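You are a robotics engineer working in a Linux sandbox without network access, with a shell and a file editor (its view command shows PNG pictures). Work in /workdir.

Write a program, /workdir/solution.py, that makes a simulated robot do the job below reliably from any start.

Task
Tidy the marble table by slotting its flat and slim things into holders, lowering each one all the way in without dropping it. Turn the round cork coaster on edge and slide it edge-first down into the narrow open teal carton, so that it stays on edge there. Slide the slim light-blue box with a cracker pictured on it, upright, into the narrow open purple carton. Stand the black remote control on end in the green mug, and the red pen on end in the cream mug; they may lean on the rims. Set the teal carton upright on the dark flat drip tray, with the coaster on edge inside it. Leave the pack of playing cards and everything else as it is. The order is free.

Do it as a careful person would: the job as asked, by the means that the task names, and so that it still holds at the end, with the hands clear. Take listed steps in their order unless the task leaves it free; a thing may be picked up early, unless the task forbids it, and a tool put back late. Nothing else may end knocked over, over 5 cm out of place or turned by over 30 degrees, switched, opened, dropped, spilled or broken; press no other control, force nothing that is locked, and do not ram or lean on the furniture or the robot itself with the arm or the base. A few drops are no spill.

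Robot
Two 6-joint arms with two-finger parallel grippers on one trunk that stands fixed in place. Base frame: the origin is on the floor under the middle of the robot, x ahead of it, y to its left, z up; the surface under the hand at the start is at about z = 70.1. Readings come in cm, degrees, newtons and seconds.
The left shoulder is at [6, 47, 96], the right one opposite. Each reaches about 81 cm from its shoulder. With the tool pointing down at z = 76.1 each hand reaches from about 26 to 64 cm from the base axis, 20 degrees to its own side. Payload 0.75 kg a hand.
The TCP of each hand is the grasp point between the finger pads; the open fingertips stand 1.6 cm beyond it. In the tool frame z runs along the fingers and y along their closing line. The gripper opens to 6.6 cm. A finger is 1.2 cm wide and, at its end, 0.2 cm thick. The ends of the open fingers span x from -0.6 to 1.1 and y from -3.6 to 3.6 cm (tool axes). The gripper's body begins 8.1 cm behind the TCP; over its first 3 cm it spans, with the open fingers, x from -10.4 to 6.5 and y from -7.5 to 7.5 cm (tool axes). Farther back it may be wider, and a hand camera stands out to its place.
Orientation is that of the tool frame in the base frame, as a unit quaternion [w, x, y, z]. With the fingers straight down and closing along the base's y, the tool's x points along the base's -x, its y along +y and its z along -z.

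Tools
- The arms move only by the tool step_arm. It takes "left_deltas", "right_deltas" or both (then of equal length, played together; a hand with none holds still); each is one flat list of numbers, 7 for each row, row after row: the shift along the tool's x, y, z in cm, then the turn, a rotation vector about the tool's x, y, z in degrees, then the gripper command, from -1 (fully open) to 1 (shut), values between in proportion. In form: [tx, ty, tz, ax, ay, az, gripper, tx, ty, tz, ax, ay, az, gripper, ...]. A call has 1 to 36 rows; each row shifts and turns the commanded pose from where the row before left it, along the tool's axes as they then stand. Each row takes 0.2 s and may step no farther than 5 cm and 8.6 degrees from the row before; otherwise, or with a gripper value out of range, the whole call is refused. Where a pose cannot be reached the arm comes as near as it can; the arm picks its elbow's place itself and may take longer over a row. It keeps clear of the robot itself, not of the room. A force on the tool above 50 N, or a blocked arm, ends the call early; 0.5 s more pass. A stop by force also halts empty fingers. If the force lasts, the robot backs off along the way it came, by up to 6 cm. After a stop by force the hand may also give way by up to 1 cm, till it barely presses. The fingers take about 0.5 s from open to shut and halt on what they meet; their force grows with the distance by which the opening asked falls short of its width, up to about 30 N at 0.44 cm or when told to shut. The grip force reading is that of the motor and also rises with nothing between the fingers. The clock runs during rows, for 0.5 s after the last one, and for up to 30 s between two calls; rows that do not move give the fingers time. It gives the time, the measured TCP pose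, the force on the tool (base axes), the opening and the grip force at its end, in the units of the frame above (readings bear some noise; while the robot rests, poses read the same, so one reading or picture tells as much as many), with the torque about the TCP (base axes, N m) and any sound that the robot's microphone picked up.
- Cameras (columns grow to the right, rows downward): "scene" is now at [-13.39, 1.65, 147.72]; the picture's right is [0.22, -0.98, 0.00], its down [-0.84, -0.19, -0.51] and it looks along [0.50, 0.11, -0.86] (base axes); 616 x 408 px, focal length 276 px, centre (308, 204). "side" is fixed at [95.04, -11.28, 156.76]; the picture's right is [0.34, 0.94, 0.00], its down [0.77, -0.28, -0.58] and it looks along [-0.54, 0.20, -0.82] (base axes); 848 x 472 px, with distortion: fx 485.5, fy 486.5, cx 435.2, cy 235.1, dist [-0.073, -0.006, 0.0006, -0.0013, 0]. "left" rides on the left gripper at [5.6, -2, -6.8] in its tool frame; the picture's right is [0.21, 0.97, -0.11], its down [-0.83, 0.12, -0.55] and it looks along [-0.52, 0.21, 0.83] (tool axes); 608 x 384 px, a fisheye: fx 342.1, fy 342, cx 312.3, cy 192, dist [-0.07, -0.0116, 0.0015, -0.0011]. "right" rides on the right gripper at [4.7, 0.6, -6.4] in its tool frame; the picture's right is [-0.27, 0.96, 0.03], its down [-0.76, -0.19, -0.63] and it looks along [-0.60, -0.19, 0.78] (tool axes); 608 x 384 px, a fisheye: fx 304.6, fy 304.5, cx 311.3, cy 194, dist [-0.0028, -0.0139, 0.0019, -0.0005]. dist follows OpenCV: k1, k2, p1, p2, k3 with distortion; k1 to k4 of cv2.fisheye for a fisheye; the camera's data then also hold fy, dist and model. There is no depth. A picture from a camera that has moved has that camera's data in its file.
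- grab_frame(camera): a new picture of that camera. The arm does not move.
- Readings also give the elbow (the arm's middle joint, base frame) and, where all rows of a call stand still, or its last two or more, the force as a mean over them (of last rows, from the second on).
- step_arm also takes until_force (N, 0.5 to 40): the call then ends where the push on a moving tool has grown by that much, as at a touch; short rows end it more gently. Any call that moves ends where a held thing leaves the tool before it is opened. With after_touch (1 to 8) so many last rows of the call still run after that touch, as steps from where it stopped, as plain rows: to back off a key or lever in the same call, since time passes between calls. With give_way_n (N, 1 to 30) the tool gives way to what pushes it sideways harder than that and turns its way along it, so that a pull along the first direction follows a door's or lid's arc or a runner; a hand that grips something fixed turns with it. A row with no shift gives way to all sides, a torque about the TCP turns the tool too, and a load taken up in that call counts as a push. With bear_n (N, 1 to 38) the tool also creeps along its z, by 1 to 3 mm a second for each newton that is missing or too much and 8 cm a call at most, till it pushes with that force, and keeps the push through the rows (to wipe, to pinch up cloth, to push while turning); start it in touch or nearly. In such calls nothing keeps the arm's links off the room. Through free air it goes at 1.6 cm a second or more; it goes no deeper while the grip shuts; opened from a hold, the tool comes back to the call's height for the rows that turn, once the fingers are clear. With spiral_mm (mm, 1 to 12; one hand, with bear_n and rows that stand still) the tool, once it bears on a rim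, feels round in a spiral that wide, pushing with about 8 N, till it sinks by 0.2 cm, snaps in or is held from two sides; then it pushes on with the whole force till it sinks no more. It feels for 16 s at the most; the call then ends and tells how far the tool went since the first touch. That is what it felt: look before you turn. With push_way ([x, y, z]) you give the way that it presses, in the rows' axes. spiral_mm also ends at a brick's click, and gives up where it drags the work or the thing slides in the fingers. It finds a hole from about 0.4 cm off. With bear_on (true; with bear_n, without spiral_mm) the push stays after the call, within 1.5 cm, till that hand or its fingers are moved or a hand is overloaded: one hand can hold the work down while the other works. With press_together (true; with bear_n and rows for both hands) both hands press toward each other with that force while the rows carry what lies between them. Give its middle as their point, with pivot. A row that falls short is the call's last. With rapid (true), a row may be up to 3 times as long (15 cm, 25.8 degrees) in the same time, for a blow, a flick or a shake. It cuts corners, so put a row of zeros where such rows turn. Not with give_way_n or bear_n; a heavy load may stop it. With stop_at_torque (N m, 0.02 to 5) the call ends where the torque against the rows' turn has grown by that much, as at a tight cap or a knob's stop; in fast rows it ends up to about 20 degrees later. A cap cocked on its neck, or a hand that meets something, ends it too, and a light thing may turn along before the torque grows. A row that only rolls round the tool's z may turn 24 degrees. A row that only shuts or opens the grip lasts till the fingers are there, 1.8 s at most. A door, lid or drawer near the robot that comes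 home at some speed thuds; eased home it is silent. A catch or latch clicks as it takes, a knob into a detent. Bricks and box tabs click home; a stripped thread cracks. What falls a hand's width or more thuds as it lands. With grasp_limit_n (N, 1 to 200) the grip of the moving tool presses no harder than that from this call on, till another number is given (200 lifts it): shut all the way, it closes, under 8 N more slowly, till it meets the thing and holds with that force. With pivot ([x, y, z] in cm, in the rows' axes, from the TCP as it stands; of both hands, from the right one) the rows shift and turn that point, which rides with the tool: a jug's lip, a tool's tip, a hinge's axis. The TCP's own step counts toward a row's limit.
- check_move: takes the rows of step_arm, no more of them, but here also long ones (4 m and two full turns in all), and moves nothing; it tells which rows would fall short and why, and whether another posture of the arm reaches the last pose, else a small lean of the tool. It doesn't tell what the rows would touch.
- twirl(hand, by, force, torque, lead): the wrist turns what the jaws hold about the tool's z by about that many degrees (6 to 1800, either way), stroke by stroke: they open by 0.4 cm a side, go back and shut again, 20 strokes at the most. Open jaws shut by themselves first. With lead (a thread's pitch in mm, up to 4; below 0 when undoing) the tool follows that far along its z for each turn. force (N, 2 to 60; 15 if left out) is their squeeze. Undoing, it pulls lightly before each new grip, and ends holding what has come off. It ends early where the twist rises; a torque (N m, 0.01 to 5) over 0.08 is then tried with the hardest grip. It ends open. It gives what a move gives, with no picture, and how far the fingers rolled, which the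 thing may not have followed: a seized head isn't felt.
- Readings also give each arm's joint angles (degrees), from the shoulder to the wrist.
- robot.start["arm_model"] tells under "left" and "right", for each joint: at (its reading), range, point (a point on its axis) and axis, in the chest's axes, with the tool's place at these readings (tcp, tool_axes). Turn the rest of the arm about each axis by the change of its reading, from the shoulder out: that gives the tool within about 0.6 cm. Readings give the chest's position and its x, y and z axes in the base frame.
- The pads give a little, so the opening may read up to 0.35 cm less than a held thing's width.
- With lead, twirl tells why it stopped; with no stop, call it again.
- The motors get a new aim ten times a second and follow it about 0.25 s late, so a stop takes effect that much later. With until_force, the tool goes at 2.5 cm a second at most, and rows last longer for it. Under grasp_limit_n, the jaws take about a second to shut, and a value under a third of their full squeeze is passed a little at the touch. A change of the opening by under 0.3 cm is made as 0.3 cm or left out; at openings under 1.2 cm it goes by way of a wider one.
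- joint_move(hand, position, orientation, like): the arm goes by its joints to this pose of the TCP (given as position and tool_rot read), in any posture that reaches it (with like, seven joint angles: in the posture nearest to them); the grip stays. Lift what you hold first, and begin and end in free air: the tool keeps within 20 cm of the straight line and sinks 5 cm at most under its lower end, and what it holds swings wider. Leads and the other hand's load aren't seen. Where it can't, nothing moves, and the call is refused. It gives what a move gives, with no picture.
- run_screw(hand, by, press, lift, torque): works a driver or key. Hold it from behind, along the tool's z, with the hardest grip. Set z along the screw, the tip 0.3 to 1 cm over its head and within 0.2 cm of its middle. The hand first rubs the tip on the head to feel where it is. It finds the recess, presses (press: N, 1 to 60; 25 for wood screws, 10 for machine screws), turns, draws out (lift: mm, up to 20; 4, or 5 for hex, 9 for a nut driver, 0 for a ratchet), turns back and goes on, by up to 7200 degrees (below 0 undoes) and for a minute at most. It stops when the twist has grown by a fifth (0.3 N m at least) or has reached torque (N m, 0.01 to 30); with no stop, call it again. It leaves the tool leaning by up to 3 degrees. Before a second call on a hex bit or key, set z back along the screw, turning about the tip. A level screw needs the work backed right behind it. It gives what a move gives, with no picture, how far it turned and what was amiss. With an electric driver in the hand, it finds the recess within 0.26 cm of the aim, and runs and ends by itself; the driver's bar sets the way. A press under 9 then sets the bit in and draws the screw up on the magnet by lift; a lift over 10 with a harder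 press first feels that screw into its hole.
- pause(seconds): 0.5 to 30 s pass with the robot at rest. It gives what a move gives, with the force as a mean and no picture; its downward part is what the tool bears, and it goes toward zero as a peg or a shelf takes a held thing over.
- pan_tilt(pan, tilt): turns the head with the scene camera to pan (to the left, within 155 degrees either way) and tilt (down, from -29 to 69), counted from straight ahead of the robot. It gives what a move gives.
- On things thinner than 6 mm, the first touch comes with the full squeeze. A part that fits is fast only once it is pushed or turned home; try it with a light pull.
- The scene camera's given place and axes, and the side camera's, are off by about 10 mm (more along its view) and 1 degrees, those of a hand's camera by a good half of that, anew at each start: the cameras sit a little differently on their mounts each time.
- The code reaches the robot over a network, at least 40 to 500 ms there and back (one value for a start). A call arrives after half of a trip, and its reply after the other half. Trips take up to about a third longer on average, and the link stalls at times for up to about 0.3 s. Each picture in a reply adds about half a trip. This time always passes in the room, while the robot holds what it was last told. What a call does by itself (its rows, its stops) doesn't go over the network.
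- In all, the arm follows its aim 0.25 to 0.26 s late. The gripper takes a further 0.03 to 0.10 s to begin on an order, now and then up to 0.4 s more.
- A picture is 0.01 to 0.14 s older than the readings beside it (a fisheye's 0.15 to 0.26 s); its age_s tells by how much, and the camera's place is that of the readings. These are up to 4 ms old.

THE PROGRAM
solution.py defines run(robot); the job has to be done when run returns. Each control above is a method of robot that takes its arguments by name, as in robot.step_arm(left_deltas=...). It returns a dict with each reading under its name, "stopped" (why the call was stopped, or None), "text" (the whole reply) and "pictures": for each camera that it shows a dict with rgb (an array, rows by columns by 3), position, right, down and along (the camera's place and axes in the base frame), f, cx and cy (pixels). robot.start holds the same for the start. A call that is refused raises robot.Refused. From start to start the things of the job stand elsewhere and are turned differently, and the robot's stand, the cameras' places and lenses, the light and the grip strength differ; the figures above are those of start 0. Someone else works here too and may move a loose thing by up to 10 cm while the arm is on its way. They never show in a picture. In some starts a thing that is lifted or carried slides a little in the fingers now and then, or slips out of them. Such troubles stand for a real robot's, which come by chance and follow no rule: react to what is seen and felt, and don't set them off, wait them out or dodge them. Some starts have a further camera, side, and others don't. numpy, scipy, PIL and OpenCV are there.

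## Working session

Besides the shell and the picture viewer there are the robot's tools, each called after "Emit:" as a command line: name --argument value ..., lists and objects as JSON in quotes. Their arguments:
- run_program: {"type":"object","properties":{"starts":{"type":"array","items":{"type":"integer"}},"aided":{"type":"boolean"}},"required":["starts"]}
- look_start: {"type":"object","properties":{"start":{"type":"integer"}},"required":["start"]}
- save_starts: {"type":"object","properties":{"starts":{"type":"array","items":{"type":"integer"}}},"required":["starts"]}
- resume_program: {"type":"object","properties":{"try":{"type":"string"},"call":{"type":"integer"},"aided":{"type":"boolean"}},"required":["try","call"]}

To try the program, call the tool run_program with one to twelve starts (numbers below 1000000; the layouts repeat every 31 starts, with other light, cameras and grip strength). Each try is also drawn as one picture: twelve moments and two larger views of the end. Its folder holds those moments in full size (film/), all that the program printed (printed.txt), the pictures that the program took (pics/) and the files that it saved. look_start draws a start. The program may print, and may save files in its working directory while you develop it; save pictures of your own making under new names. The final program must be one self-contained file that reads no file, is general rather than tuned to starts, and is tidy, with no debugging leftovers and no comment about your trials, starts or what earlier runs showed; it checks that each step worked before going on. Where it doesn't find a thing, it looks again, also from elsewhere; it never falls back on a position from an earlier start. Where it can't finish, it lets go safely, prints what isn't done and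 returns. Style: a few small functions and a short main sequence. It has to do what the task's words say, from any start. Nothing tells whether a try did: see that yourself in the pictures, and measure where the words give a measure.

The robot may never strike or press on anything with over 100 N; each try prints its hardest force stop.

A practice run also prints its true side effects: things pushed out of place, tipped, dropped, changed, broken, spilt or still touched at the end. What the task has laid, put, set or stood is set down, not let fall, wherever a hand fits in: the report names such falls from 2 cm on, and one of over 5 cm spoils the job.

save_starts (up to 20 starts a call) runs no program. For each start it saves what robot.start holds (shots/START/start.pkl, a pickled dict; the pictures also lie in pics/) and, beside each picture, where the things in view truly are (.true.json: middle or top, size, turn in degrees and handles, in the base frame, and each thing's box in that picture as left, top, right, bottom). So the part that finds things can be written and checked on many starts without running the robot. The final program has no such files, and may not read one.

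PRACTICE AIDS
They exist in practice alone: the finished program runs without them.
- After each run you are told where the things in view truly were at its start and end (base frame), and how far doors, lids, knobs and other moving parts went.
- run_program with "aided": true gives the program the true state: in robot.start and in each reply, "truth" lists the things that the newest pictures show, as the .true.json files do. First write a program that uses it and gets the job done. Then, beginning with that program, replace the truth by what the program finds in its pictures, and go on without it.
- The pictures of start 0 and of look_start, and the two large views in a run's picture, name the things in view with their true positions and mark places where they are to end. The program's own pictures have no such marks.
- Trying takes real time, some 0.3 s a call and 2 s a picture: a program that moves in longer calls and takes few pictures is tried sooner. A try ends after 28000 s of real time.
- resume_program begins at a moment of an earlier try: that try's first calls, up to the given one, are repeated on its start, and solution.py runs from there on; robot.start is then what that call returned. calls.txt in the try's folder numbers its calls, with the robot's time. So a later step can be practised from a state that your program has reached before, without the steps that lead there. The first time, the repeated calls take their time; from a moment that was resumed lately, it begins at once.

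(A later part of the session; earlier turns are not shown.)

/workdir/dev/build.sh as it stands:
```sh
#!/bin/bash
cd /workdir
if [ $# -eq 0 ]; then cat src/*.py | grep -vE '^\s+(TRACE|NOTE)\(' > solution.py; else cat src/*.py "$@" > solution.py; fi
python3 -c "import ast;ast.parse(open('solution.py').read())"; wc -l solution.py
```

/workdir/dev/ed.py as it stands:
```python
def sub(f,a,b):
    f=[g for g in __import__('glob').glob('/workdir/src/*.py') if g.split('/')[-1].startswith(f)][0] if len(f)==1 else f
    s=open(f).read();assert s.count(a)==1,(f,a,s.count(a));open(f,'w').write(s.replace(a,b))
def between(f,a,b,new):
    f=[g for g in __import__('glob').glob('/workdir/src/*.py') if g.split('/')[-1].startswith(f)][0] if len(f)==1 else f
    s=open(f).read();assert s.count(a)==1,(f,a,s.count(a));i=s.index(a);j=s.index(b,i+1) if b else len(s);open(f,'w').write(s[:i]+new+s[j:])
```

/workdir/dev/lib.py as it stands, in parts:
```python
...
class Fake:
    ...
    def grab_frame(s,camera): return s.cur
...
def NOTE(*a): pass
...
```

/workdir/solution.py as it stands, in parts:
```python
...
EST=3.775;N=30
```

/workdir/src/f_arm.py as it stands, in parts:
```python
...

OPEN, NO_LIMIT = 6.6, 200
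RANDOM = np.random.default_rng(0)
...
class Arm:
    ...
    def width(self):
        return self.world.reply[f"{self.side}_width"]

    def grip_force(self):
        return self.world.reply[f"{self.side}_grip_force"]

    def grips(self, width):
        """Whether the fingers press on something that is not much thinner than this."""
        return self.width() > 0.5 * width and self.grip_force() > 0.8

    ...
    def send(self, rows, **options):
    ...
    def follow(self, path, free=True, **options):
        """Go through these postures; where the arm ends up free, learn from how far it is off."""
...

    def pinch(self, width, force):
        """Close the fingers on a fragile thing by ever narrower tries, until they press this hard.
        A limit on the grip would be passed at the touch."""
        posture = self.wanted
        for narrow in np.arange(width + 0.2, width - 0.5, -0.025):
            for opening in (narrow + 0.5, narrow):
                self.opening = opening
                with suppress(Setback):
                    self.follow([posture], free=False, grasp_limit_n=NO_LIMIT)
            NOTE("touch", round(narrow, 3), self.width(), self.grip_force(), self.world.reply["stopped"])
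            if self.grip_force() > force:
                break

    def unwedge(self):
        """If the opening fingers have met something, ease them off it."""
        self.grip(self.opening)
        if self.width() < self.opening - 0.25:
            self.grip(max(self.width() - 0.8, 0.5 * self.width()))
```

Emit:
resume_program --try "043_start9" --call 137

```text
start 9: the program ran to its end; ended at 300 s after 16 calls; force stops 0; side effects: crackers box broken; picture: runs/069_start9/film.png
truly, at the start (base frame, cm): remote control middle [31.7, -11.7, 70.4], turned -170.0 degrees; mug top [38.4, -29.5, 70.2], turned 91.0 degrees; pen middle [28.3, 15.6, 70.0], turned -78.0 degrees; mug top [56.9, -15.1, 70.2], turned 118.0 degrees; coaster middle [41.6, 23.8, 77.2], turned -90.0 degrees; tea carton top [47.0, 9.4, 69.8], turned -85.0 degrees; cracker box middle [38.8, 39.4, 75.7], turned -135.0 degrees; tea carton top [41.6, 23.8, 69.8], turned 0.0 degrees; peppermint tea box middle [47.0, 9.4, 73.2], turned -85.0 degrees; drip tray middle [60.7, 10.3, 70.3], turned -87.0 degrees; pack of cards middle [40.3, -9.2, 79.9], turned -90.0 degrees; berry tea box middle [41.6, 23.8, 73.2], turned 0.0 degrees; mug middle [43.6, -9.2, 74.3], turned 0.0 degrees; embossed glass middle [52.4, 43.0, 74.9], turned -16.0 degrees; embossed glass middle [62.6, 30.1, 74.9], turned -2.0 degrees; mug middle [56.1, -13.5, 74.3], turned 118.0 degrees
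truly, at the end (base frame, cm): remote control middle [31.7, -11.7, 70.4], turned -170.0 degrees; mug top [38.4, -29.5, 70.2], turned 91.0 degrees; pen middle [28.3, 15.6, 70.0], turned -78.0 degrees; mug top [56.9, -15.1, 70.2], turned 118.0 degrees; coaster middle [57.2, 13.2, 74.8], turned 178.0 degrees; tea carton top [59.1, 13.4, 70.1], turned -85.0 degrees; cracker box middle [38.8, 39.4, 75.7], turned -135.0 degrees; peppermint tea box middle [59.1, 13.4, 73.5], turned -85.0 degrees; drip tray middle [60.7, 10.3, 70.3], turned -87.0 degrees; embossed glass middle [52.4, 43.0, 74.9], turned -16.0 degrees; berry tea box middle [41.5, 23.5, 73.2], turned 0.0 degrees; embossed glass middle [48.7, 58.7, 74.9], turned -130.0 degrees; embossed glass middle [62.6, 30.1, 74.9], turned -2.0 degrees; embossed glass middle [63.1, 56.9, 74.9], turned -104.0 degrees; embossed glass middle [78.0, 33.9, 74.9], turned 97.0 degrees; embossed glass middle [76.2, 51.8, 74.9], turned 67.0 degrees
0:[20]2.1![32]0.0![42]0.0[42]0.0[52]0.2 BROKE
```

```bash
cd /workdir && cat > dev/x2.py <<'EOF'
import numpy as np
def run(robot):
    side='left' if robot.start['left_position'][2]<robot.start['right_position'][2] else 'right'
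    def go(w,n=2,**o):
        r=robot.step_arm(**{side+'_deltas':[0,0,0,0,0,0,float(1-2*w/6.6)]*n},**o)
        if r['stopped']: r=dict(robot.joint_move(hand=side,position=list(r[side+'_position']),orientation=list(r[side+'_tool_rot']),like=list(r[side+'_joint angles'])),stopped=1)
        return r[side+'_width'],r[side+'_grip_force'],'!'*bool(r['stopped'])
    R=np.random.default_rng(1);out=[]
    for k in range(N):
        e=R.uniform(-0.06,0.06);go(R.uniform(5,6.6) if k%2 else 6.6,grasp_limit_n=200);s=f"{e*100:.0f}:";n=EST+e-0.15
        for _ in range(6):
            w=go(n+0.6)[0];a=go(w-0.2);b=go(a[0]-0.2);n=b[0]-0.1
            s+=f"[{(EST-w+0.6)*100:.0f}]"+(f"({a[1]:.0f})" if a[1]>1.5 else '')+f"{b[1]:.1f}{b[2]}"
            if b[1]>2.3: c=go(a[0]-0.2,8);s+=f">{c[1]:.0f}"*(abs(c[1]-b[1])>1.3);break
        else: print(*out,s,'BROKE');return
        out.append(s)
    print(*out);go(6.6)
EOF
(cat dev/x2.py; echo "EST=3.775;N=30") > solution.py
```

```text
(no output)
```

Emit:
resume_program --try "043_start127" --call 133

```text
start 127: the program ran to its end; ended at 394 s after 60 calls; force stops 0; side effects: none; picture: runs/070_start127/film.png
truly, at the start (base frame, cm): remote control middle [26.8, -12.9, 70.8], turned 178.0 degrees; pen middle [35.9, 8.3, 70.5], turned -106.0 degrees; coaster middle [44.1, 22.9, 77.6], turned -93.0 degrees; tea carton top [48.4, 4.5, 70.2], turned 79.0 degrees; cracker box middle [32.4, 32.3, 76.1], turned -88.0 degrees; tea carton top [44.1, 22.9, 70.2], turned -3.0 degrees; peppermint tea box middle [48.4, 4.5, 73.6], turned 79.0 degrees; drip tray middle [64.0, 10.2, 70.7], turned 84.0 degrees; pack of cards middle [41.0, -10.0, 80.5], turned -93.0 degrees; berry tea box middle [44.1, 22.9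, 73.6], turned -3.0 degrees; mug middle [44.3, -10.2, 74.7], turned -3.0 degrees; mug middle [51.3, -19.9, 74.7], turned -13.0 degrees; embossed glass middle [67.5, 30.2, 75.4], turned -21.0 degrees; embossed glass middle [63.1, 45.4, 75.4], turned -75.0 degrees; mug middle [37.1, -36.2, 74.7], turned -173.0 degrees; embossed glass middle [52.5, 57.7, 75.4], turned -64.0 degrees
truly, at the end (base frame, cm): remote control middle [26.8, -12.9, 70.8], turned 178.0 degrees; pen middle [35.9, 8.3, 70.5], turned -106.0 degrees; coaster middle [62.1, 5.9, 75.1], turned -115.0 degrees; tea carton top [63.4, 7.1, 70.5], turned 120.0 degrees; cracker box middle [32.4, 32.4, 76.1], turned -88.0 degrees; tea carton top [44.1, 22.8, 70.2], turned -3.0 degrees; peppermint tea box middle [63.4, 7.1, 73.9], turned 120.0 degrees; drip tray middle [64.0, 10.2, 70.7], turned 84.0 degrees; berry tea box middle [44.1, 22.8, 73.6], turned -3.0 degrees; embossed glass middle [52.5, 57.7, 75.4], turned -64.0 degrees; embossed glass middle [63.1, 45.4, 75.4], turned -75.0 degrees; embossed glass middle [67.5, 30.2, 75.4], turned -21.0 degrees; embossed glass middle [68.9, 54.7, 75.4], turned -80.0 degrees; pack of cards middle [41.0, -10.0, 80.5], turned -93.0 degrees; mug middle [44.3, -10.2, 74.7], turned -3.0 degrees
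0:[11]0.6[17]2.3[20]2.4 5:[14]0.8[17]2.0[20]2.7 5:[8]0.9[14]1.6[20]2.8 -2:[20]2.3[24]2.8 4:[8]0.5[14]1.7[20]2.1[20]0.1[-28]0.0[-17]0.1 BROKE
```

Emit:
resume_program --try "043_start9" --call 137

```text
start 9: the program ran to its end; ended at 457 s after 151 calls; force stops 0; side effects: crackers box is still touched; picture: runs/071_start9/film.png
truly, at the start (base frame, cm): remote control middle [31.7, -11.7, 70.4], turned -170.0 degrees; mug top [38.4, -29.5, 70.2], turned 91.0 degrees; pen middle [28.3, 15.6, 70.0], turned -78.0 degrees; mug top [56.9, -15.1, 70.2], turned 118.0 degrees; coaster middle [41.6, 23.8, 77.2], turned -90.0 degrees; tea carton top [47.0, 9.4, 69.8], turned -85.0 degrees; cracker box middle [38.8, 39.4, 75.7], turned -135.0 degrees; tea carton top [41.6, 23.8, 69.8], turned 0.0 degrees; peppermint tea box middle [47.0, 9.4, 73.2], turned -85.0 degrees; drip tray middle [60.7, 10.3, 70.3], turned -87.0 degrees; pack of cards middle [40.3, -9.2, 79.9], turned -90.0 degrees; berry tea box middle [41.6, 23.8, 73.2], turned 0.0 degrees; mug middle [43.6, -9.2, 74.3], turned 0.0 degrees; embossed glass middle [52.4, 43.0, 74.9], turned -16.0 degrees; embossed glass middle [62.6, 30.1, 74.9], turned -2.0 degrees; mug middle [56.1, -13.5, 74.3], turned 118.0 degrees
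truly, at the end (base frame, cm): remote control middle [31.7, -11.7, 70.4], turned -170.0 degrees; mug top [38.4, -29.5, 70.2], turned 91.0 degrees; pen middle [28.3, 15.6, 70.0], turned -78.0 degrees; mug top [56.9, -15.1, 70.2], turned 118.0 degrees; coaster middle [57.2, 13.2, 74.8], turned 178.0 degrees; tea carton top [59.1, 13.4, 70.1], turned -85.0 degrees; cracker box middle [38.4, 39.3, 75.7], turned -136.0 degrees; peppermint tea box middle [59.1, 13.4, 73.5], turned -85.0 degrees; drip tray middle [60.7, 10.3, 70.3], turned -87.0 degrees; embossed glass middle [52.4, 43.0, 74.9], turned -16.0 degrees; berry tea box middle [41.5, 23.5, 73.2], turned 0.0 degrees; embossed glass middle [48.7, 58.7, 74.9], turned -130.0 degrees; embossed glass middle [62.6, 30.1, 74.9], turned -2.0 degrees; embossed glass middle [63.1, 56.9, 74.9], turned -104.0 degrees; embossed glass middle [76.2, 51.8, 74.9], turned 67.0 degrees; embossed glass middle [78.0, 33.9, 74.9], turned 97.0 degrees
0:[12]0.9[17]1.4[20]2.0[20]2.2![20]2.4! 5:[12]1.0[17]1.9[20]2.1[20]2.3![20]1.7![20]2.6! 5:[12]1.0[14]1.7[17]2.0[20]1.6[20]2.4! -2:[20]2.2![20]1.9![20]2.6! 4:[9]0.7[14]1.9[17]2.2[17]1.5[17]2.6! -1:[17]2.3![17]2.2![17]1.9![17]2.3![17]2.0![17]2.7! -6:[17]2.2![14]2.4! 3:[14]2.1![14]1.8![17]2.0![14]2.0![14]1.9[14]1.5 BROKE
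```

```bash
cd /workdir && cat > dev/x3.py <<'EOF'
import numpy as np
def run(robot):
    side='left' if robot.start['left_position'][2]<robot.start['right_position'][2] else 'right'
    def go(w,n=2,z=0,**o):
        r=robot.step_arm(**{side+'_deltas':[0,0,z,0,0,0,float(1-2*w/6.6)]*n},**o)
        return r[side+'_width'],r[side+'_grip_force'],'!'*bool(r['stopped'])
    def look():
        r=robot.grab_frame(camera='scene');t=[t for t in r['truth'] if t['name']=='cracker box']
        return np.array([r[side+'_position'][2],t[0]['centre'][2] if t else 0])
    n=EST-0.05
    for k in range(6):
        w=go(n+0.6,grasp_limit_n=200)[0];a=go(w-0.24);b=go(a[0]-0.24);n=b[0]-0.1
        f=np.mean([go(a[0]-0.24)[1] for _ in range(5)])
        z0=look();c=go(a[0]-0.24,4,-0.8);z1=look();go(a[0]-0.24,30);z2=look()
        print(f"depth {EST-w+0.6:.2f}",b,round(f,1),c,(z1-z0).round(1),(z2-z0).round(1))
        go(a[0]-0.24,4,(z2-z0)[0]/4+0.1)
    go(6.6)
EOF
(cat dev/x3.py; echo "EST=3.775") > solution.py
```

```text
(no output)
```

Emit:
resume_program --try "043_start127" --call 133 --aided true

```text
start 127: the program crashed; ended at 322 s after 9 calls; force stops 0; side effects: crackers box is still touched; picture: runs/072_start127/film.png
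truly, at the start (base frame, cm): remote control middle [26.8, -12.9, 70.8], turned 178.0 degrees; pen middle [35.9, 8.3, 70.5], turned -106.0 degrees; coaster middle [44.1, 22.9, 77.6], turned -93.0 degrees; tea carton top [48.4, 4.5, 70.2], turned 79.0 degrees; cracker box middle [32.4, 32.3, 76.1], turned -88.0 degrees; tea carton top [44.1, 22.9, 70.2], turned -3.0 degrees; peppermint tea box middle [48.4, 4.5, 73.6], turned 79.0 degrees; drip tray middle [64.0, 10.2, 70.7], turned 84.0 degrees; pack of cards middle [41.0, -10.0, 80.5], turned -93.0 degrees; berry tea box middle [44.1, 22.9, 73.6], turned -3.0 degrees; mug middle [44.3, -10.2, 74.7], turned -3.0 degrees; mug middle [51.3, -19.9, 74.7], turned -13.0 degrees; embossed glass middle [67.5, 30.2, 75.4], turned -21.0 degrees; embossed glass middle [63.1, 45.4, 75.4], turned -75.0 degrees; mug middle [37.1, -36.2, 74.7], turned -173.0 degrees; embossed glass middle [52.5, 57.7, 75.4], turned -64.0 degrees
truly, at the end (base frame, cm): remote control middle [26.8, -12.9, 70.8], turned 178.0 degrees; pen middle [35.9, 8.3, 70.5], turned -106.0 degrees; coaster middle [62.1, 5.9, 75.1], turned -115.0 degrees; tea carton top [63.4, 7.1, 70.5], turned 120.0 degrees; cracker box middle [32.4, 32.4, 76.1], turned -88.0 degrees; tea carton top [44.1, 22.8, 70.2], turned -3.0 degrees; peppermint tea box middle [63.4, 7.1, 73.9], turned 120.0 degrees; drip tray middle [64.0, 10.2, 70.7], turned 84.0 degrees; berry tea box middle [44.1, 22.8, 73.6], turned -3.0 degrees; embossed glass middle [52.5, 57.7, 75.4], turned -64.0 degrees; embossed glass middle [63.1, 45.4, 75.4], turned -75.0 degrees; embossed glass middle [67.5, 30.2, 75.4], turned -21.0 degrees; embossed glass middle [68.9, 54.7, 75.4], turned -80.0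 degrees; pack of cards middle [41.0, -10.0, 80.5], turned -93.0 degrees; mug middle [44.3, -10.2, 74.7], turned -3.0 degrees
Traceback (most recent call last):
  File "solution.py", line 14, in run
    z0=look();c=go(a[0]-0.24,4,-0.8);z1=look();go(a[0]-0.24,30);z2=look()
  File "solution.py", line 9, in look
    return np.array([r[side+'_position'][2],t[0]['centre'][2] if t else 0])
                     ~^^^^^^^^^^^^^^^^^^
KeyError: 'left_position'
```

Emit:
resume_program --try "043_start9" --call 137 --aided true

```text
start 9: the program crashed; ended at 291 s after 9 calls; force stops 0; side effects: crackers box is still touched; picture: runs/073_start9/film.png
truly, at the start (base frame, cm): remote control middle [31.7, -11.7, 70.4], turned -170.0 degrees; mug top [38.4, -29.5, 70.2], turned 91.0 degrees; pen middle [28.3, 15.6, 70.0], turned -78.0 degrees; mug top [56.9, -15.1, 70.2], turned 118.0 degrees; coaster middle [41.6, 23.8, 77.2], turned -90.0 degrees; tea carton top [47.0, 9.4, 69.8], turned -85.0 degrees; cracker box middle [38.8, 39.4, 75.7], turned -135.0 degrees; tea carton top [41.6, 23.8, 69.8], turned 0.0 degrees; peppermint tea box middle [47.0, 9.4, 73.2], turned -85.0 degrees; drip tray middle [60.7, 10.3, 70.3], turned -87.0 degrees; pack of cards middle [40.3, -9.2, 79.9], turned -90.0 degrees; berry tea box middle [41.6, 23.8, 73.2], turned 0.0 degrees; mug middle [43.6, -9.2, 74.3], turned 0.0 degrees; embossed glass middle [52.4, 43.0, 74.9], turned -16.0 degrees; embossed glass middle [62.6, 30.1, 74.9], turned -2.0 degrees; mug middle [56.1, -13.5, 74.3], turned 118.0 degrees
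truly, at the end (base frame, cm): remote control middle [31.7, -11.7, 70.4], turned -170.0 degrees; mug top [38.4, -29.5, 70.2], turned 91.0 degrees; pen middle [28.3, 15.6, 70.0], turned -78.0 degrees; mug top [56.9, -15.1, 70.2], turned 118.0 degrees; coaster middle [57.2, 13.2, 74.8], turned 178.0 degrees; tea carton top [59.1, 13.4, 70.1], turned -85.0 degrees; cracker box middle [38.8, 39.4, 75.7], turned -135.0 degrees; peppermint tea box middle [59.1, 13.4, 73.5], turned -85.0 degrees; drip tray middle [60.7, 10.3, 70.3], turned -87.0 degrees; embossed glass middle [52.4, 43.0, 74.9], turned -16.0 degrees; berry tea box middle [41.5, 23.5, 73.2], turned 0.0 degrees; embossed glass middle [48.7, 58.7, 74.9], turned -130.0 degrees; embossed glass middle [62.6, 30.1, 74.9], turned -2.0 degrees; embossed glass middle [63.1, 56.9, 74.9], turned -104.0 degrees; embossed glass middle [78.0, 33.9, 74.9], turned 97.0 degrees; embossed glass middle [76.2, 51.8, 74.9], turned 67.0 degrees
Traceback (most recent call last):
  File "solution.py", line 14, in run
    z0=look();c=go(a[0]-0.24,4,-0.8);z1=look();go(a[0]-0.24,30);z2=look()
  File "solution.py", line 9, in look
    return np.array([r[side+'_position'][2],t[0]['centre'][2] if t else 0])
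                     ~^^^^^^^^^^^^^^^^^^
KeyError: 'left_position'
```

```bash
cd /workdir && sed -i "s/        return r\[side+'_width'\],r\[side+'_grip_force'\]/        S[:]=r[side+'_position'];return r[side+'_width'],r[side+'_grip_force']/; s/np.array(\[r\[side+'_position'\]\[2\]/np.array([S[2]/" dev/x3.py && (cat dev/x3.py; echo "EST=3.775;S=[]") > solution.py && grep -n "S\[" solution.py | cut -c1-150
```

```text
6:        S[:]=r[side+'_position'];return r[side+'_width'],r[side+'_grip_force'],'!'*bool(r['stopped'])
9:        return np.array([S[2],t[0]['centre'][2] if t else 0])
```

Emit:
resume_program --try "043_start127" --call 133 --aided true

```text
start 127: the program ran to its end; ended at 442 s after 85 calls; force stops 0; side effects: none; picture: runs/074_start127/film.png
truly, at the start (base frame, cm): remote control middle [26.8, -12.9, 70.8], turned 178.0 degrees; pen middle [35.9, 8.3, 70.5], turned -106.0 degrees; coaster middle [44.1, 22.9, 77.6], turned -93.0 degrees; tea carton top [48.4, 4.5, 70.2], turned 79.0 degrees; cracker box middle [32.4, 32.3, 76.1], turned -88.0 degrees; tea carton top [44.1, 22.9, 70.2], turned -3.0 degrees; peppermint tea box middle [48.4, 4.5, 73.6], turned 79.0 degrees; drip tray middle [64.0, 10.2, 70.7], turned 84.0 degrees; pack of cards middle [41.0, -10.0, 80.5], turned -93.0 degrees; berry tea box middle [44.1, 22.9, 73.6], turned -3.0 degrees; mug middle [44.3, -10.2, 74.7], turned -3.0 degrees; mug middle [51.3, -19.9, 74.7], turned -13.0 degrees; embossed glass middle [67.5, 30.2, 75.4], turned -21.0 degrees; embossed glass middle [63.1, 45.4, 75.4], turned -75.0 degrees; mug middle [37.1, -36.2, 74.7], turned -173.0 degrees; embossed glass middle [52.5, 57.7, 75.4], turned -64.0 degrees
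truly, at the end (base frame, cm): remote control middle [26.8, -12.9, 70.8], turned 178.0 degrees; pen middle [35.9, 8.3, 70.5], turned -106.0 degrees; coaster middle [62.1, 5.9, 75.1], turned -115.0 degrees; tea carton top [63.4, 7.1, 70.5], turned 120.0 degrees; cracker box middle [34.2, 32.8, 76.1], turned -89.0 degrees; tea carton top [44.1, 22.8, 70.2], turned -3.0 degrees; peppermint tea box middle [63.4, 7.1, 73.9], turned 120.0 degrees; drip tray middle [64.0, 10.2, 70.7], turned 84.0 degrees; berry tea box middle [44.1, 22.8, 73.6], turned -3.0 degrees; embossed glass middle [52.5, 57.7, 75.4], turned -64.0 degrees; embossed glass middle [63.1, 45.4, 75.4], turned -75.0 degrees; embossed glass middle [67.5, 30.2, 75.4], turned -21.0 degrees; embossed glass middle [68.9, 54.7, 75.4], turned -80.0 degrees; pack of cards middle [41.0, -10.0, 80.5], turned -93.0 degrees
depth -0.01 (3.78, 0.7, '') 0.4 (3.78, 0.9, '') [1.7 1.7] [1.8 1.5]
depth 0.11 (3.71, 1.0, '') 1.1 (3.71, 1.0, '') [1.8 1.9] [1.9 1.9]
depth 0.17 (3.67, 2.2, '!') 2.0 (3.67, 2.0, '') [2.2 2.2] [2.2 2.2]
depth 0.20 (3.67, 3.0, '') 3.1 (3.67, 2.7, '') [1.7 1.8] [1.8 1.8]
depth 0.20 (3.57, 0.1, '') 0.1 (3.57, 0.1, '') [1.8 0. ] [1.8 0. ]
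depth 0.32 (3.46, 0.2, '') 0.1 (3.46, 0.1, '') [1.8 0. ] [1.8 0. ]
```

Emit:
resume_program --try "043_start9" --call 137 --aided true

```text
start 9: the program ran to its end; ended at 390 s after 85 calls; force stops 0; side effects: none; picture: runs/075_start9/film.png
truly, at the start (base frame, cm): remote control middle [31.7, -11.7, 70.4], turned -170.0 degrees; mug top [38.4, -29.5, 70.2], turned 91.0 degrees; pen middle [28.3, 15.6, 70.0], turned -78.0 degrees; mug top [56.9, -15.1, 70.2], turned 118.0 degrees; coaster middle [41.6, 23.8, 77.2], turned -90.0 degrees; tea carton top [47.0, 9.4, 69.8], turned -85.0 degrees; cracker box middle [38.8, 39.4, 75.7], turned -135.0 degrees; tea carton top [41.6, 23.8, 69.8], turned 0.0 degrees; peppermint tea box middle [47.0, 9.4, 73.2], turned -85.0 degrees; drip tray middle [60.7, 10.3, 70.3], turned -87.0 degrees; pack of cards middle [40.3, -9.2, 79.9], turned -90.0 degrees; berry tea box middle [41.6, 23.8, 73.2], turned 0.0 degrees; mug middle [43.6, -9.2, 74.3], turned 0.0 degrees; embossed glass middle [52.4, 43.0, 74.9], turned -16.0 degrees; embossed glass middle [62.6, 30.1, 74.9], turned -2.0 degrees; mug middle [56.1, -13.5, 74.3], turned 118.0 degrees
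truly, at the end (base frame, cm): remote control middle [31.7, -11.7, 70.4], turned -170.0 degrees; mug top [38.4, -29.5, 70.2], turned 91.0 degrees; pen middle [28.3, 15.6, 70.0], turned -78.0 degrees; mug top [56.9, -15.1, 70.2], turned 118.0 degrees; coaster middle [57.2, 13.2, 74.8], turned 178.0 degrees; tea carton top [59.1, 13.4, 70.1], turned -85.0 degrees; cracker box middle [39.9, 37.9, 75.7], turned -136.0 degrees; peppermint tea box middle [59.1, 13.4, 73.5], turned -85.0 degrees; drip tray middle [60.7, 10.3, 70.3], turned -87.0 degrees; embossed glass middle [52.4, 43.0, 74.9], turned -16.0 degrees; berry tea box middle [41.5, 23.5, 73.2], turned 0.0 degrees; embossed glass middle [48.7, 58.7, 74.9], turned -130.0 degrees; embossed glass middle [62.6, 30.1, 74.9], turned -2.0 degrees; embossed glass middle [63.1, 56.9, 74.9], turned -104.0 degrees; embossed glass middle [78.0, 33.9, 74.9], turned 97.0 degrees; embossed glass middle [76.2, 51.8, 74.9], turned 67.0 degrees
depth 0.00 (3.78, 0.9, '') 0.6 (3.78, 0.2, '') [1.7 0.3] [1.8 0. ]
depth 0.07 (3.75, 1.5, '') 1.1 (3.75, 0.9, '') [1.6 1.3] [1.7 1.4]
depth 0.12 (3.7, 1.6, '') 0.9 (3.7, 1.0, '') [1.7 1.7] [1.7 1.7]
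depth 0.17 (3.67, 1.4, '') 1.7 (3.67, 1.8, '') [2. 2.] [2. 2.]
depth 0.20 (3.58, 0.1, '') 0.0 (3.58, 0.1, '') [1.9 0. ] [1.9 0. ]
depth 0.29 (3.47, 0.1, '') 0.0 (3.47, 0.0, '') [2. 0.] [2. 0.]
```

```bash
cd /workdir && grep -n "cracker box" src/g_plan.py | head -5; python3 - <<'EOF'
exec(open('dev/ed.py').read())
between('f','    def pinch(self, width, force):','    def unwedge(self):','''    def pinch(self, width, force):
        """Close the fingers to just under the width of a fragile thing, until they press this hard.
        A limit on the grip would be passed at the touch, so they come in by their least steps."""
        def close_to(opening):
            self.opening = opening
            with suppress(Setback):
                self.follow([posture], free=False, grasp_limit_n=NO_LIMIT)

        posture, narrow = self.wanted, width - 0.15
        for _ in range(6):
            close_to(narrow + 2 * FINGER_STEP)
            for _ in range(2):
                close_to(self.width() - 0.8 * FINGER_STEP)
            NOTE("touch", round(width, 3), round(self.opening, 3), self.width(), self.world.reply[f"{self.side}_grip_force"])
            if self.grip_force() > force:
                break
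            narrow = self.width() - 0.1

''')
sub('f','''        return self.world.reply[f"{self.side}_grip_force"]
''','''        """The force of the grip; for a weak one, the mean of several readings."""
        forces = [self.world.reply[f"{self.side}_grip_force"]]
        while len(forces) < 4 and forces[0] < 3:
            with suppress(Setback):
                self.send([np.zeros(6)])
            forces.append(self.world.reply[f"{self.side}_grip_force"])
        return np.mean(forces)
''')
sub('f','self.grip_force() > 0.8','self.grip_force() > 0.65')
sub('f','OPEN, NO_LIMIT = 6.6, 200','OPEN, FINGER_STEP, NO_LIMIT = 6.6, 0.3, 200')
EOF
sed -n '/def pinch/,/def unwedge/p' src/f_arm.py | tail -8; sed -n 1,22p src/g_plan.py
```

```text
9:    "cracker box": Job(OPEN, 2.8, 3.87, 7.2),
58:    elif name == "cracker box":
93:    if name == "cracker box":
226:    if plans[0].cost > RELAY_COST + 1 and name in ("cracker box", "remote", "pen"):
            for _ in range(2):
                close_to(self.width() - 0.8 * FINGER_STEP)
            NOTE("touch", round(width, 3), round(self.opening, 3), self.width(), self.world.reply[f"{self.side}_grip_force"])
            if self.grip_force() > force:
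                break
            narrow = self.width() - 0.1

    def unwedge(self):
# ---------------------------------------------------------------- choosing grasps and goals

# For each thing: the opening to take it with, the grip force (N), the width that the shut
# fingers read, and how far it is lowered into its holder.
Job = namedtuple("Job", "opening force width depth")
JOBS = {
    "teal carton": Job(3.6, 10, 0.25, 2.5),
    "coaster": Job(4.0, 25, 0.5, 7.2),
    "cracker box": Job(OPEN, 2.8, 3.87, 7.2),
    "remote": Job(OPEN, 30, 4.5, 8.8),
    "pen": Job(3.6, 20, 0.9, 8.8),
}
Plan = namedtuple("Plan", "cost side approach hold goal")
Push = namedtuple("Push", "cost side approach end outcome")
FROM_ABOVE = turn(Y, 180) @ shift(-0.27, 0, -1.6)
CARTON_FLOOR, MUG_FLOOR, TRAY_FLOOR = 0.3, 0.7, 0.3
LIFT, BACK_OFF, PUSH = 13.0, 4.0, 4.5
RELAY_COST, PUSH_COST = 2.5, 2.0


def choices(*options):
    """Every combination of the options, as one array for each of them."""
```

```bash
cd /workdir && sed -i 's/Job(OPEN, 2.8, 3.87, 7.2)/Job(OPEN, 1.4, 3.87, 7.2)/' src/g_plan.py && dev/build.sh dev/hooks.py && rm -rf runs/05[0-9]_* runs/06[0-9]_* runs/07[0-5]_* && df -h /workdir | tail -1
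```

```text
1952 solution.py
/dev/vda        252G   15G   67G  19% /
```

Emit:
run_program --starts '[9,127,132,139,86,122,117,142,158,159]' --aided true

```text
start 9: the program ran to its end; ended at 585 s after 292 calls; force stops 0; side effects: none; picture: runs/076_start9/film.png
truly, at the start (base frame, cm): remote control middle [31.7, -11.7, 70.4], turned -170.0 degrees; mug top [38.4, -29.5, 70.2], turned 91.0 degrees; pen middle [28.3, 15.6, 70.0], turned -78.0 degrees; mug top [56.9, -15.1, 70.2], turned 118.0 degrees; coaster middle [41.6, 23.8, 77.2], turned -90.0 degrees; tea carton top [47.0, 9.4, 69.8], turned -85.0 degrees; cracker box middle [38.8, 39.4, 75.7], turned -135.0 degrees; tea carton top [41.6, 23.8, 69.8], turned 0.0 degrees; peppermint tea box middle [47.0, 9.4, 73.2], turned -85.0 degrees; drip tray middle [60.7, 10.3, 70.3], turned -87.0 degrees; pack of cards middle [40.3, -9.2, 79.9], turned -90.0 degrees; berry tea box middle [41.6, 23.8, 73.2], turned 0.0 degrees; mug middle [43.6, -9.2, 74.3], turned 0.0 degrees; embossed glass middle [52.4, 43.0, 74.9], turned -16.0 degrees; embossed glass middle [62.6, 30.1, 74.9], turned -2.0 degrees; mug middle [56.1, -13.5, 74.3], turned 118.0 degrees
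truly, at the end (base frame, cm): remote control middle [38.5, -29.1, 79.0], turned -156.0 degrees; mug top [38.4, -29.5, 70.2], turned 91.0 degrees; pen middle [55.0, -16.1, 77.0], turned -145.0 degrees; mug top [56.9, -15.1, 70.2], turned 118.0 degrees; coaster middle [57.6, 13.4, 74.8], turned -115.0 degrees; tea carton top [59.4, 13.6, 70.1], turned -86.0 degrees; cracker box middle [41.4, 23.3, 75.9], turned -90.0 degrees; peppermint tea box middle [59.4, 13.6, 73.5], turned -86.0 degrees; drip tray middle [60.7, 10.3, 70.3], turned -87.0 degrees; embossed glass middle [48.7, 58.7, 74.9], turned -130.0 degrees
Setback: the remote or the load has shifted.

start 127: the program ran to its end; ended at 643 s after 287 calls; force stops 0; side effects: none; picture: runs/076_start127/film.png
truly, at the start (base frame, cm): remote control middle [26.8, -12.9, 70.8], turned 178.0 degrees; pen middle [35.9, 8.3, 70.5], turned -106.0 degrees; coaster middle [44.1, 22.9, 77.6], turned -93.0 degrees; tea carton top [48.4, 4.5, 70.2], turned 79.0 degrees; cracker box middle [32.4, 32.3, 76.1], turned -88.0 degrees; tea carton top [44.1, 22.9, 70.2], turned -3.0 degrees; peppermint tea box middle [48.4, 4.5, 73.6], turned 79.0 degrees; drip tray middle [64.0, 10.2, 70.7], turned 84.0 degrees; pack of cards middle [41.0, -10.0, 80.5], turned -93.0 degrees; berry tea box middle [44.1, 22.9, 73.6], turned -3.0 degrees; mug middle [44.3, -10.2, 74.7], turned -3.0 degrees; mug middle [51.3, -19.9, 74.7], turned -13.0 degrees; embossed glass middle [67.5, 30.2, 75.4], turned -21.0 degrees; embossed glass middle [63.1, 45.4, 75.4], turned -75.0 degrees; mug middle [37.1, -36.2, 74.7], turned -173.0 degrees; embossed glass middle [52.5, 57.7, 75.4], turned -64.0 degrees
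truly, at the end (base frame, cm): remote control middle [38.6, -35.8, 79.4], turned -155.0 degrees; pen middle [47.6, -20.4, 77.3], turned -149.0 degrees; coaster middle [62.7, 6.1, 75.1], turned -113.0 degrees; tea carton top [63.8, 7.5, 70.5], turned 120.0 degrees; cracker box middle [43.7, 23.1, 76.4], turned -93.0 degrees; tea carton top [44.1, 22.9, 70.2], turned -3.0 degrees; peppermint tea box middle [63.8, 7.5, 73.9], turned 120.0 degrees; drip tray middle [64.0, 10.2, 70.7], turned 84.0 degrees

start 132: the program ran to its end; ended at 652 s after 283 calls; force stops 0; side effects: none; picture: runs/076_start132/film.png
truly, at the start (base frame, cm): remote control middle [22.7, -15.4, 72.1], turned -179.0 degrees; pen middle [28.0, 5.0, 71.7], turned -143.0 degrees; mug top [55.6, -10.0, 71.9], turned 138.0 degrees; coaster middle [33.6, 24.8, 78.9], turned -84.0 degrees; tea carton top [39.8, 6.4, 71.5], turned 82.0 degrees; cracker box middle [22.8, 37.5, 77.4], turned 177.0 degrees; tea carton top [33.6, 24.8, 71.5], turned 6.0 degrees; peppermint tea box middle [39.8, 6.4, 74.9], turned 82.0 degrees; drip tray middle [60.3, 21.0, 72.0], turned 27.0 degrees; pack of cards middle [35.5, -8.2, 81.6], turned -84.0 degrees; berry tea box middle [33.6, 24.8, 74.9], turned 6.0 degrees; mug middle [38.7, -7.9, 76.0], turned 6.0 degrees; embossed glass middle [55.6, 36.2, 76.5], turned 56.0 degrees; embossed glass middle [49.7, 45.8, 76.5], turned -12.0 degrees; mug middle [38.2, -26.2, 76.0], turned 157.0 degrees; mug middle [54.3, -8.8, 76.0], turned 138.0 degrees
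truly, at the end (base frame, cm): remote control middle [40.3, -26.9, 80.7], turned -123.0 degrees; mug top [39.9, -26.9, 71.9], turned 157.0 degrees; pen middle [56.5, -9.5, 77.7], turned 174.0 degrees; mug top [55.6, -10.0, 71.9], turned 138.0 degrees; coaster middle [57.4, 23.4, 76.4], turned -180.0 degrees; tea carton top [58.3, 21.9, 71.8], turned 25.0 degrees; cracker box middle [33.5, 24.7, 77.7], turned 97.0 degrees; tea carton top [33.6, 24.8, 71.5], turned 6.0 degrees; peppermint tea box middle [58.3, 21.9, 75.2], turned 25.0 degrees; drip tray middle [60.3, 21.0, 72.0], turned 27.0 degrees; embossed glass middle [44.8, 63.1, 76.5], turned -72.0 degrees
truly, parts that move: tea box flap turns from 0 (shut) to 160 (open) degrees: 80 at the start, 80 to 80 on the way, 80 at the end

start 139: the program ran to its end; ended at 614 s after 293 calls; force stops 0; side effects: none; picture: runs/076_start139/film.png
truly, at the start (base frame, cm): remote control middle [28.7, -3.4, 71.2], turned -157.0 degrees; mug top [31.7, -23.6, 71.0], turned -138.0 degrees; pen middle [28.7, 15.8, 70.8], turned 76.0 degrees; mug top [55.2, -6.5, 71.0], turned 92.0 degrees; coaster middle [40.1, 34.7, 78.1], turned -87.0 degrees; cracker box middle [29.1, 47.1, 76.6], turned 122.0 degrees; tea carton top [40.1, 34.7, 70.6], turned 3.0 degrees; peppermint tea box middle [44.1, 18.5, 74.1], turned 89.0 degrees; drip tray middle [67.9, 23.7, 71.1], turned 8.0 degrees; pack of cards middle [40.4, 1.7, 80.9], turned -87.0 degrees; mug middle [43.6, 1.9, 75.1], turned 3.0 degrees; berry tea box middle [40.1, 34.7, 74.1], turned 3.0 degrees; mug middle [30.4, -24.8, 75.1], turned -138.0 degrees; mug middle [55.1, -4.7, 75.1], turned 92.0 degrees; embossed glass middle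 [52.8, 55.0, 75.4], turned 27.0 degrees; embossed glass middle [59.9, 41.2, 75.4], turned 78.0 degrees
truly, at the end (base frame, cm): remote control middle [32.1, -22.1, 79.1], turned -14.0 degrees; mug top [31.7, -23.6, 71.0], turned -138.0 degrees; pen middle [55.8, -7.2, 76.9], turned -58.0 degrees; coaster middle [66.8, 23.1, 75.6], turned -70.0 degrees; tea carton top [66.2, 24.8, 70.9], turned -173.0 degrees; cracker box middle [39.9, 35.2, 76.9], turned -86.0 degrees; peppermint tea box middle [66.2, 24.8, 74.4], turned -173.0 degrees; drip tray middle [67.9, 23.7, 71.1], turned 8.0 degrees; embossed glass middle [51.2, 71.3, 75.4], turned -55.0 degrees
truly, parts that move: tea box flap turns from 0 (shut) to 160 (open) degrees: 79.9 at the start, 79.9 to 79.9 on the way, 79.9 at the end
Setback: the teal carton or the load has shifted.

start 86: the program ran to its end; ended at 648 s after 290 calls; force stops 0; side effects: none; picture: runs/076_start86/film.png
truly, at the start (base frame, cm): remote control middle [24.8, -5.6, 72.3], turned 174.0 degrees; mug top [33.1, -33.6, 72.1], turned -116.0 degrees; pen middle [39.4, 3.5, 71.9], turned 2.0 degrees; mug top [53.8, -9.2, 72.1], turned -14.0 degrees; coaster middle [43.6, 27.7, 79.3], turned -97.0 degrees; tea carton top [33.4, 15.1, 71.7], turned -92.0 degrees; cracker box middle [32.2, 49.3, 77.8], turned 16.0 degrees; tea carton top [43.6, 27.7, 71.7], turned -7.0 degrees; peppermint tea box middle [33.4, 15.1, 75.2], turned -92.0 degrees; drip tray middle [65.7, 12.2, 72.2], turned 82.0 degrees; pack of cards middle [38.2, -4.8, 81.9], turned -97.0 degrees; mug middle [41.4, -5.2, 76.2], turned -7.0 degrees; mug middle [55.5, -9.6, 76.2], turned -14.0 degrees; berry tea box middle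 [43.6, 27.7, 75.2], turned -7.0 degrees; embossed glass middle [59.6, 46.9, 76.5], turned -65.0 degrees; embossed glass middle [54.7, 58.5, 76.5], turned -40.0 degrees
truly, at the end (base frame, cm): remote control middle [33.3, -33.1, 80.9], turned -151.0 degrees; mug top [33.1, -33.6, 72.1], turned -116.0 degrees; pen middle [54.1, -8.4, 77.9], turned -139.0 degrees; coaster middle [63.7, 11.0, 76.8], turned -125.0 degrees; tea carton top [65.3, 12.4, 72.0], turned -73.0 degrees; cracker box middle [43.6, 27.7, 78.1], turned 83.0 degrees; peppermint tea box middle [65.3, 12.4, 75.5], turned -73.0 degrees; drip tray middle [65.7, 12.2, 72.2], turned 82.0 degrees
Setback: the remote or the load has shifted.
Setback: the remote has been moved.

start 122: the program ran to its end; ended at 578 s after 273 calls; force stops 0; side effects: none; picture: runs/076_start122/film.png
truly, at the start (base frame, cm): remote control middle [33.4, -23.8, 72.3], turned -63.0 degrees; mug top [35.1, -37.6, 72.1], turned -10.0 degrees; pen middle [27.6, 2.5, 71.9], turned 67.0 degrees; mug top [55.1, -13.2, 72.1], turned 134.0 degrees; coaster middle [37.6, 23.2, 79.0], turned -90.0 degrees; tea carton top [39.8, 7.2, 71.7], turned 41.0 degrees; cracker box middle [25.9, 42.5, 77.5], turned 48.0 degrees; tea carton top [37.6, 23.2, 71.7], turned 0.0 degrees; peppermint tea box middle [39.8, 7.2, 75.1], turned 41.0 degrees; drip tray middle [59.9, 10.4, 72.2], turned -88.0 degrees; pack of cards middle [35.9, -9.7, 81.9], turned -90.0 degrees; berry tea box middle [37.6, 23.2, 75.1], turned 0.0 degrees; mug middle [39.2, -9.8, 76.2], turned 0.0 degrees; embossed glass middle [50.0, 38.8, 76.8], turned 14.0 degrees; mug middle [53.9, -11.9, 76.2], turned 134.0 degrees;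 embossed glass middle [60.3, 31.5, 76.8], turned -13.0 degrees
truly, at the end (base frame, cm): remote control middle [34.7, -36.0, 80.2], turned -165.0 degrees; mug top [35.1, -37.5, 72.1], turned -11.0 degrees; pen middle [55.6, -12.4, 78.0], turned 64.0 degrees; mug top [55.1, -13.2, 72.1], turned 134.0 degrees; coaster middle [56.6, 11.5, 76.6], turned 112.0 degrees; tea carton top [58.2, 11.9, 72.0], turned 91.0 degrees; cracker box middle [37.8, 23.2, 77.8], turned -90.0 degrees; peppermint tea box middle [58.2, 11.9, 75.4], turned 91.0 degrees; drip tray middle [59.9, 10.4, 72.2], turned -88.0 degrees; embossed glass middle [49.9, 53.4, 76.8], turned -80.0 degrees

start 117: the program ran to its end; ended at 677 s after 318 calls; force stops 0; side effects: none; picture: runs/076_start117/film.png
truly, at the start (base frame, cm): remote control middle [24.8, -5.6, 72.3], turned 174.0 degrees; mug top [33.1, -33.6, 72.1], turned -116.0 degrees; pen middle [39.4, 3.5, 71.9], turned 2.0 degrees; mug top [53.8, -9.2, 72.1], turned -14.0 degrees; coaster middle [43.6, 27.7, 79.3], turned -97.0 degrees; tea carton top [33.4, 15.1, 71.7], turned -92.0 degrees; cracker box middle [32.2, 49.3, 77.8], turned 16.0 degrees; tea carton top [43.6, 27.7, 71.7], turned -7.0 degrees; peppermint tea box middle [33.4, 15.1, 75.2], turned -92.0 degrees; drip tray middle [65.7, 12.2, 72.2], turned 82.0 degrees; pack of cards middle [38.2, -4.8, 81.9], turned -97.0 degrees; mug middle [41.4, -5.2, 76.2], turned -7.0 degrees; berry tea box middle [43.6, 27.7, 75.2], turned -7.0 degrees; mug middle [55.5, -9.6, 76.2], turned -14.0 degrees; mug middle [32.3, -35.2, 76.2], turned -116.0 degrees; embossed glass middle [59.6, 46.9, 76.5], turned -65.0 degrees
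truly, at the end (base frame, cm): remote control middle [33.6, -32.0, 80.2], turned 165.0 degrees; mug top [33.2, -33.5, 72.1], turned -117.0 degrees; pen middle [53.2, -9.8, 78.0], turned 68.0 degrees; coaster middle [63.4, 10.1, 76.8], turned 151.0 degrees; tea carton top [65.4, 10.6, 72.0], turned -73.0 degrees; cracker box middle [43.4, 27.9, 78.1], turned 84.0 degrees; tea carton top [43.6, 27.7, 71.7], turned -7.0 degrees; peppermint tea box middle [65.4, 10.6, 75.5], turned -73.0 degrees; drip tray middle [65.7, 12.2, 72.2], turned 82.0 degrees

start 142: the program ran to its end; ended at 546 s after 256 calls; force stops 0; side effects: none; picture: runs/076_start142/film.png
truly, at the start (base frame, cm): remote control middle [25.4, -12.0, 71.5], turned -5.0 degrees; mug top [31.7, -34.6, 71.4], turned -12.0 degrees; pen middle [31.4, 18.9, 71.2], turned -39.0 degrees; mug top [52.7, -10.6, 71.4], turned 106.0 degrees; coaster middle [41.6, 27.9, 78.4], turned -94.0 degrees; tea carton top [33.1, 8.0, 71.0], turned -2.0 degrees; cracker box middle [39.8, 53.4, 76.9], turned -88.0 degrees; tea carton top [41.6, 27.9, 71.0], turned -4.0 degrees; peppermint tea box middle [33.1, 8.0, 74.4], turned -2.0 degrees; drip tray middle [65.3, 14.6, 71.4], turned 82.0 degrees; pack of cards middle [37.6, -4.9, 81.1], turned -94.0 degrees; mug middle [40.9, -5.1, 75.4], turned -4.0 degrees; mug middle [52.2, -8.9, 75.4], turned 106.0 degrees; berry tea box middle [41.6, 27.9, 74.4], turned -4.0 degrees; embossed glass middle [57.1, 47.1, 76.1], turned 30.0 degrees; folded paper middle [63.4, -12.6, 71.2], its own corners [[63.8, -6.3, 72.0], [62.2, -18.8, 70.7], [63.0, -18.9, 70.7], [64.4, -6.3, 72.0]], 100% lying open
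truly, at the end (base frame, cm): remote control middle [31.8, -34.5, 80.1], turned 26.0 degrees; mug top [31.7, -34.6, 71.4], turned -12.0 degrees; pen middle [51.2, -12.6, 78.2], turned -127.0 degrees; coaster middle [61.7, 11.7, 75.9], turned -128.0 degrees; tea carton top [63.2, 12.9, 71.3], turned 105.0 degrees; cracker box middle [41.6, 27.4, 77.2], turned -95.0 degrees; tea carton top [41.5, 27.7, 71.0], turned -5.0 degrees; peppermint tea box middle [63.2, 12.9, 74.7], turned 105.0 degrees; drip tray middle [65.3, 14.6, 71.4], turned 82.0 degrees
truly, parts that move: left table drawer slides from 0 (shut) to 440 (open) mm: 0 at the start, 0 to 0 on the way, 0 at the end

start 158: the program ran to its end; ended at 678 s after 279 calls; force stops 0; side effects: none; picture: runs/076_start158/film.png
truly, at the start (base frame, cm): remote control middle [26.8, -12.9, 70.8], turned 178.0 degrees; mug top [38.9, -36.0, 70.7], turned -173.0 degrees; pen middle [35.9, 8.3, 70.5], turned -106.0 degrees; mug top [49.5, -19.5, 70.7], turned -13.0 degrees; coaster middle [44.1, 22.9, 77.6], turned -93.0 degrees; tea carton top [48.4, 4.5, 70.2], turned 79.0 degrees; cracker box middle [32.4, 32.3, 76.1], turned -88.0 degrees; tea carton top [44.1, 22.9, 70.2], turned -3.0 degrees; peppermint tea box middle [48.4, 4.5, 73.6], turned 79.0 degrees; drip tray middle [64.0, 10.3, 70.7], turned 84.0 degrees; berry tea box middle [44.1, 22.9, 73.6], turned -3.0 degrees; pack of cards middle [41.0, -10.0, 80.5], turned -93.0 degrees; mug middle [44.3, -10.2, 74.7], turned -3.0 degrees; embossed glass middle [67.5, 30.2, 75.4], turned -21.0 degrees; mug middle [51.3, -19.9, 74.7], turned -13.0 degrees; embossed glass middle [63.1, 45.4, 75.4], turned -75.0 degrees
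truly, at the end (base frame, cm): remote control middle [38.7, -35.9, 79.4], turned 153.0 degrees; mug top [38.9, -36.0, 70.7], turned -173.0 degrees; pen middle [48.9, -20.1, 76.5], turned -143.0 degrees; mug top [49.5, -19.5, 70.7], turned -13.0 degrees; coaster middle [61.0, 13.0, 75.1], turned -138.0 degrees; tea carton top [62.7, 13.6, 70.5], turned 94.0 degrees; cracker box middle [44.0, 23.1, 76.4], turned -93.0 degrees; tea carton top [44.1, 22.9, 70.2], turned -3.0 degrees; peppermint tea box middle [62.7, 13.6, 73.9], turned 94.0 degrees; drip tray middle [64.0, 10.3, 70.7], turned 84.0 degrees

start 159: the program ran to its end; ended at 555 s after 274 calls; force stops 0; side effects: none; picture: runs/076_start159/film.png
truly, at the start (base frame, cm): remote control middle [27.8, 15.4, 72.2], turned 26.0 degrees; mug top [43.4, -7.7, 72.1], turned -79.0 degrees; pen middle [26.5, 42.7, 71.9], turned -112.0 degrees; mug top [55.7, 10.3, 72.1], turned 87.0 degrees; coaster middle [38.6, 51.7, 79.3], turned -89.0 degrees; tea carton top [38.3, 36.2, 71.7], turned -102.0 degrees; cracker box middle [42.9, 62.2, 77.7], turned -74.0 degrees; peppermint tea box middle [38.3, 36.2, 75.2], turned -102.0 degrees; drip tray middle [66.9, 40.1, 72.1], turned -87.0 degrees; berry tea box middle [38.6, 51.7, 75.2], turned 1.0 degrees; pack of cards middle [37.9, 18.7, 81.8], turned -89.0 degrees; mug middle [43.7, -9.5, 76.1], turned -79.0 degrees; mug middle [41.2, 18.7, 76.1], turned 1.0 degrees; mug middle [55.7, 12.1, 76.1], turned 87.0 degrees; crisp box middle [56.7, -11.4, 73.6], turned -83.0 degrees; embossed glass middle [51.9, 70.2, 76.6], turned 3.0 degrees
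truly, at the end (base frame, cm): remote control middle [43.0, -8.0, 80.8], turned 57.0 degrees; mug top [43.4, -7.7, 72.1], turned -79.0 degrees; pen middle [56.5, 10.7, 77.9], turned 30.0 degrees; mug top [55.7, 10.3, 72.1], turned 87.0 degrees; coaster middle [63.3, 38.1, 76.7], turned 152.0 degrees; tea carton top [65.1, 38.1, 72.0], turned -85.0 degrees; cracker box middle [38.3, 51.4, 78.0], turned -81.0 degrees; peppermint tea box middle [65.1, 38.1, 75.5], turned -85.0 degrees; drip tray middle [66.9, 40.1, 72.1], turned -87.0 degrees; berry tea box middle [38.7, 51.6, 75.2], turned 2.0 degrees; embossed glass middle [51.9, 70.2, 76.6], turned 3.0 degrees
truly, parts that move: bottle flip cap turns from 0 (shut) to 150 (open) degrees: 128 at the start, 128 to 128 on the way, 128 at the end
```

```bash
cd /workdir && for r in runs/076_start*; do echo -n "$r: "; grep ^touch $r/notes.txt | awk '{printf "est %s ask %s: %s/%s  ", $2,$3,$4,$5}'; awk '/^touch/{f=1} /> let_go/{if(f)exit} f&&/move/{print $2,$NF}' $r/notes.txt | grep -v " 6\.\| 2\.\| 4\.[2-9]" | uniq | tr '\n' ' '; echo; done | sed 's/runs\///' | head -30; export OMP_NUM_THREADS=1; head -5 dev/g4.py; python3 dev/g4.py runs/076_* | head -14 | cut -c1-220; cat src/*.py | grep -vE '^\s+(TRACE|NOTE)\(' > dev/safe_v3.py
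```

```text
076_start117: est 3.888 ask 3.85: 3.83/1.6  l 3.83 
076_start122: est 3.73 ask 3.62: 3.67/2.9  l 3.67 
076_start127: est 3.78 ask 3.71: 3.71/0.5  est 3.78 ask 3.64: 3.67/2.0  l 3.88 l 3.67 
076_start132: est 3.821 ask 3.72: 3.73/2.3  l 3.72 
076_start139: est 3.832 ask 3.74: 3.76/3.7  l 3.76 
076_start142: est 3.811 ask 3.73: 3.81/3.0  l 3.78 
076_start158: est 3.766 ask 3.71: 3.72/2.7  l 3.72 l 3.75 
076_start159: est 3.893 ask 3.85: 3.86/1.5  l 3.86 
076_start86: est 3.885 ask 3.84: 3.83/1.8  l 3.83 
076_start9: est 3.781 ask 3.74: 3.72/1.1  est 3.781 ask 3.68: 3.7/1.8  l 3.92 l 3.7 
import pickle,glob,sys,numpy as np
for d in sorted(glob.glob('runs/'+sys.argv[1])):
    fs=sorted(glob.glob(d+'/l*.pkl'));last={}
    for f in fs[::-1]:
        t=pickle.load(open(f,'rb'))[3] or []
```

```bash
cd /workdir && export OMP_NUM_THREADS=1; python3 dev/g4.py '076_*' | head -12 | cut -c1-200; awk 'length>100{print FILENAME": "FNR": "length}' dev/safe_v3.py | wc -l; python3 -m pyflakes dev/safe_v3.py 2>&1 | head
```

```text
runs/076_start117 {'coast': 81, 'pen': 124, 'remot': 117, 'crack': 0, 'peppe': 0}
runs/076_start122 {'coast': 106, 'pen': 70, 'remot': 63, 'crack': 0, 'peppe': 0}
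runs/076_start127 {'coast': 76, 'pen': 110, 'remot': 90, 'crack': 0, 'peppe': 0}
runs/076_start132 {'coast': 76, 'pen': 65, 'remot': 90, 'crack': 0, 'peppe': 0}
runs/076_start139 {'coast': 76, 'pen': 55, 'remot': 63, 'crack': 0, 'peppe': 0}
runs/076_start142 {'coast': 78, 'pen': 80, 'remot': 90, 'crack': 0, 'peppe': 0}
runs/076_start158 {'coast': 78, 'pen': 126, 'remot': 90, 'crack': 0, 'peppe': 0}
runs/076_start159 {'coast': 76, 'pen': 125, 'remot': 90, 'crack': 0, 'peppe': 0}
runs/076_start86 {'coast': 79, 'pen': 77, 'remot': 90, 'crack': 0, 'peppe': 0}
runs/076_start9 {'coast': 78, 'pen': 107, 'remot': 90, 'crack': 0, 'peppe': 0}
20
python3.13: No module named pyflakes
```

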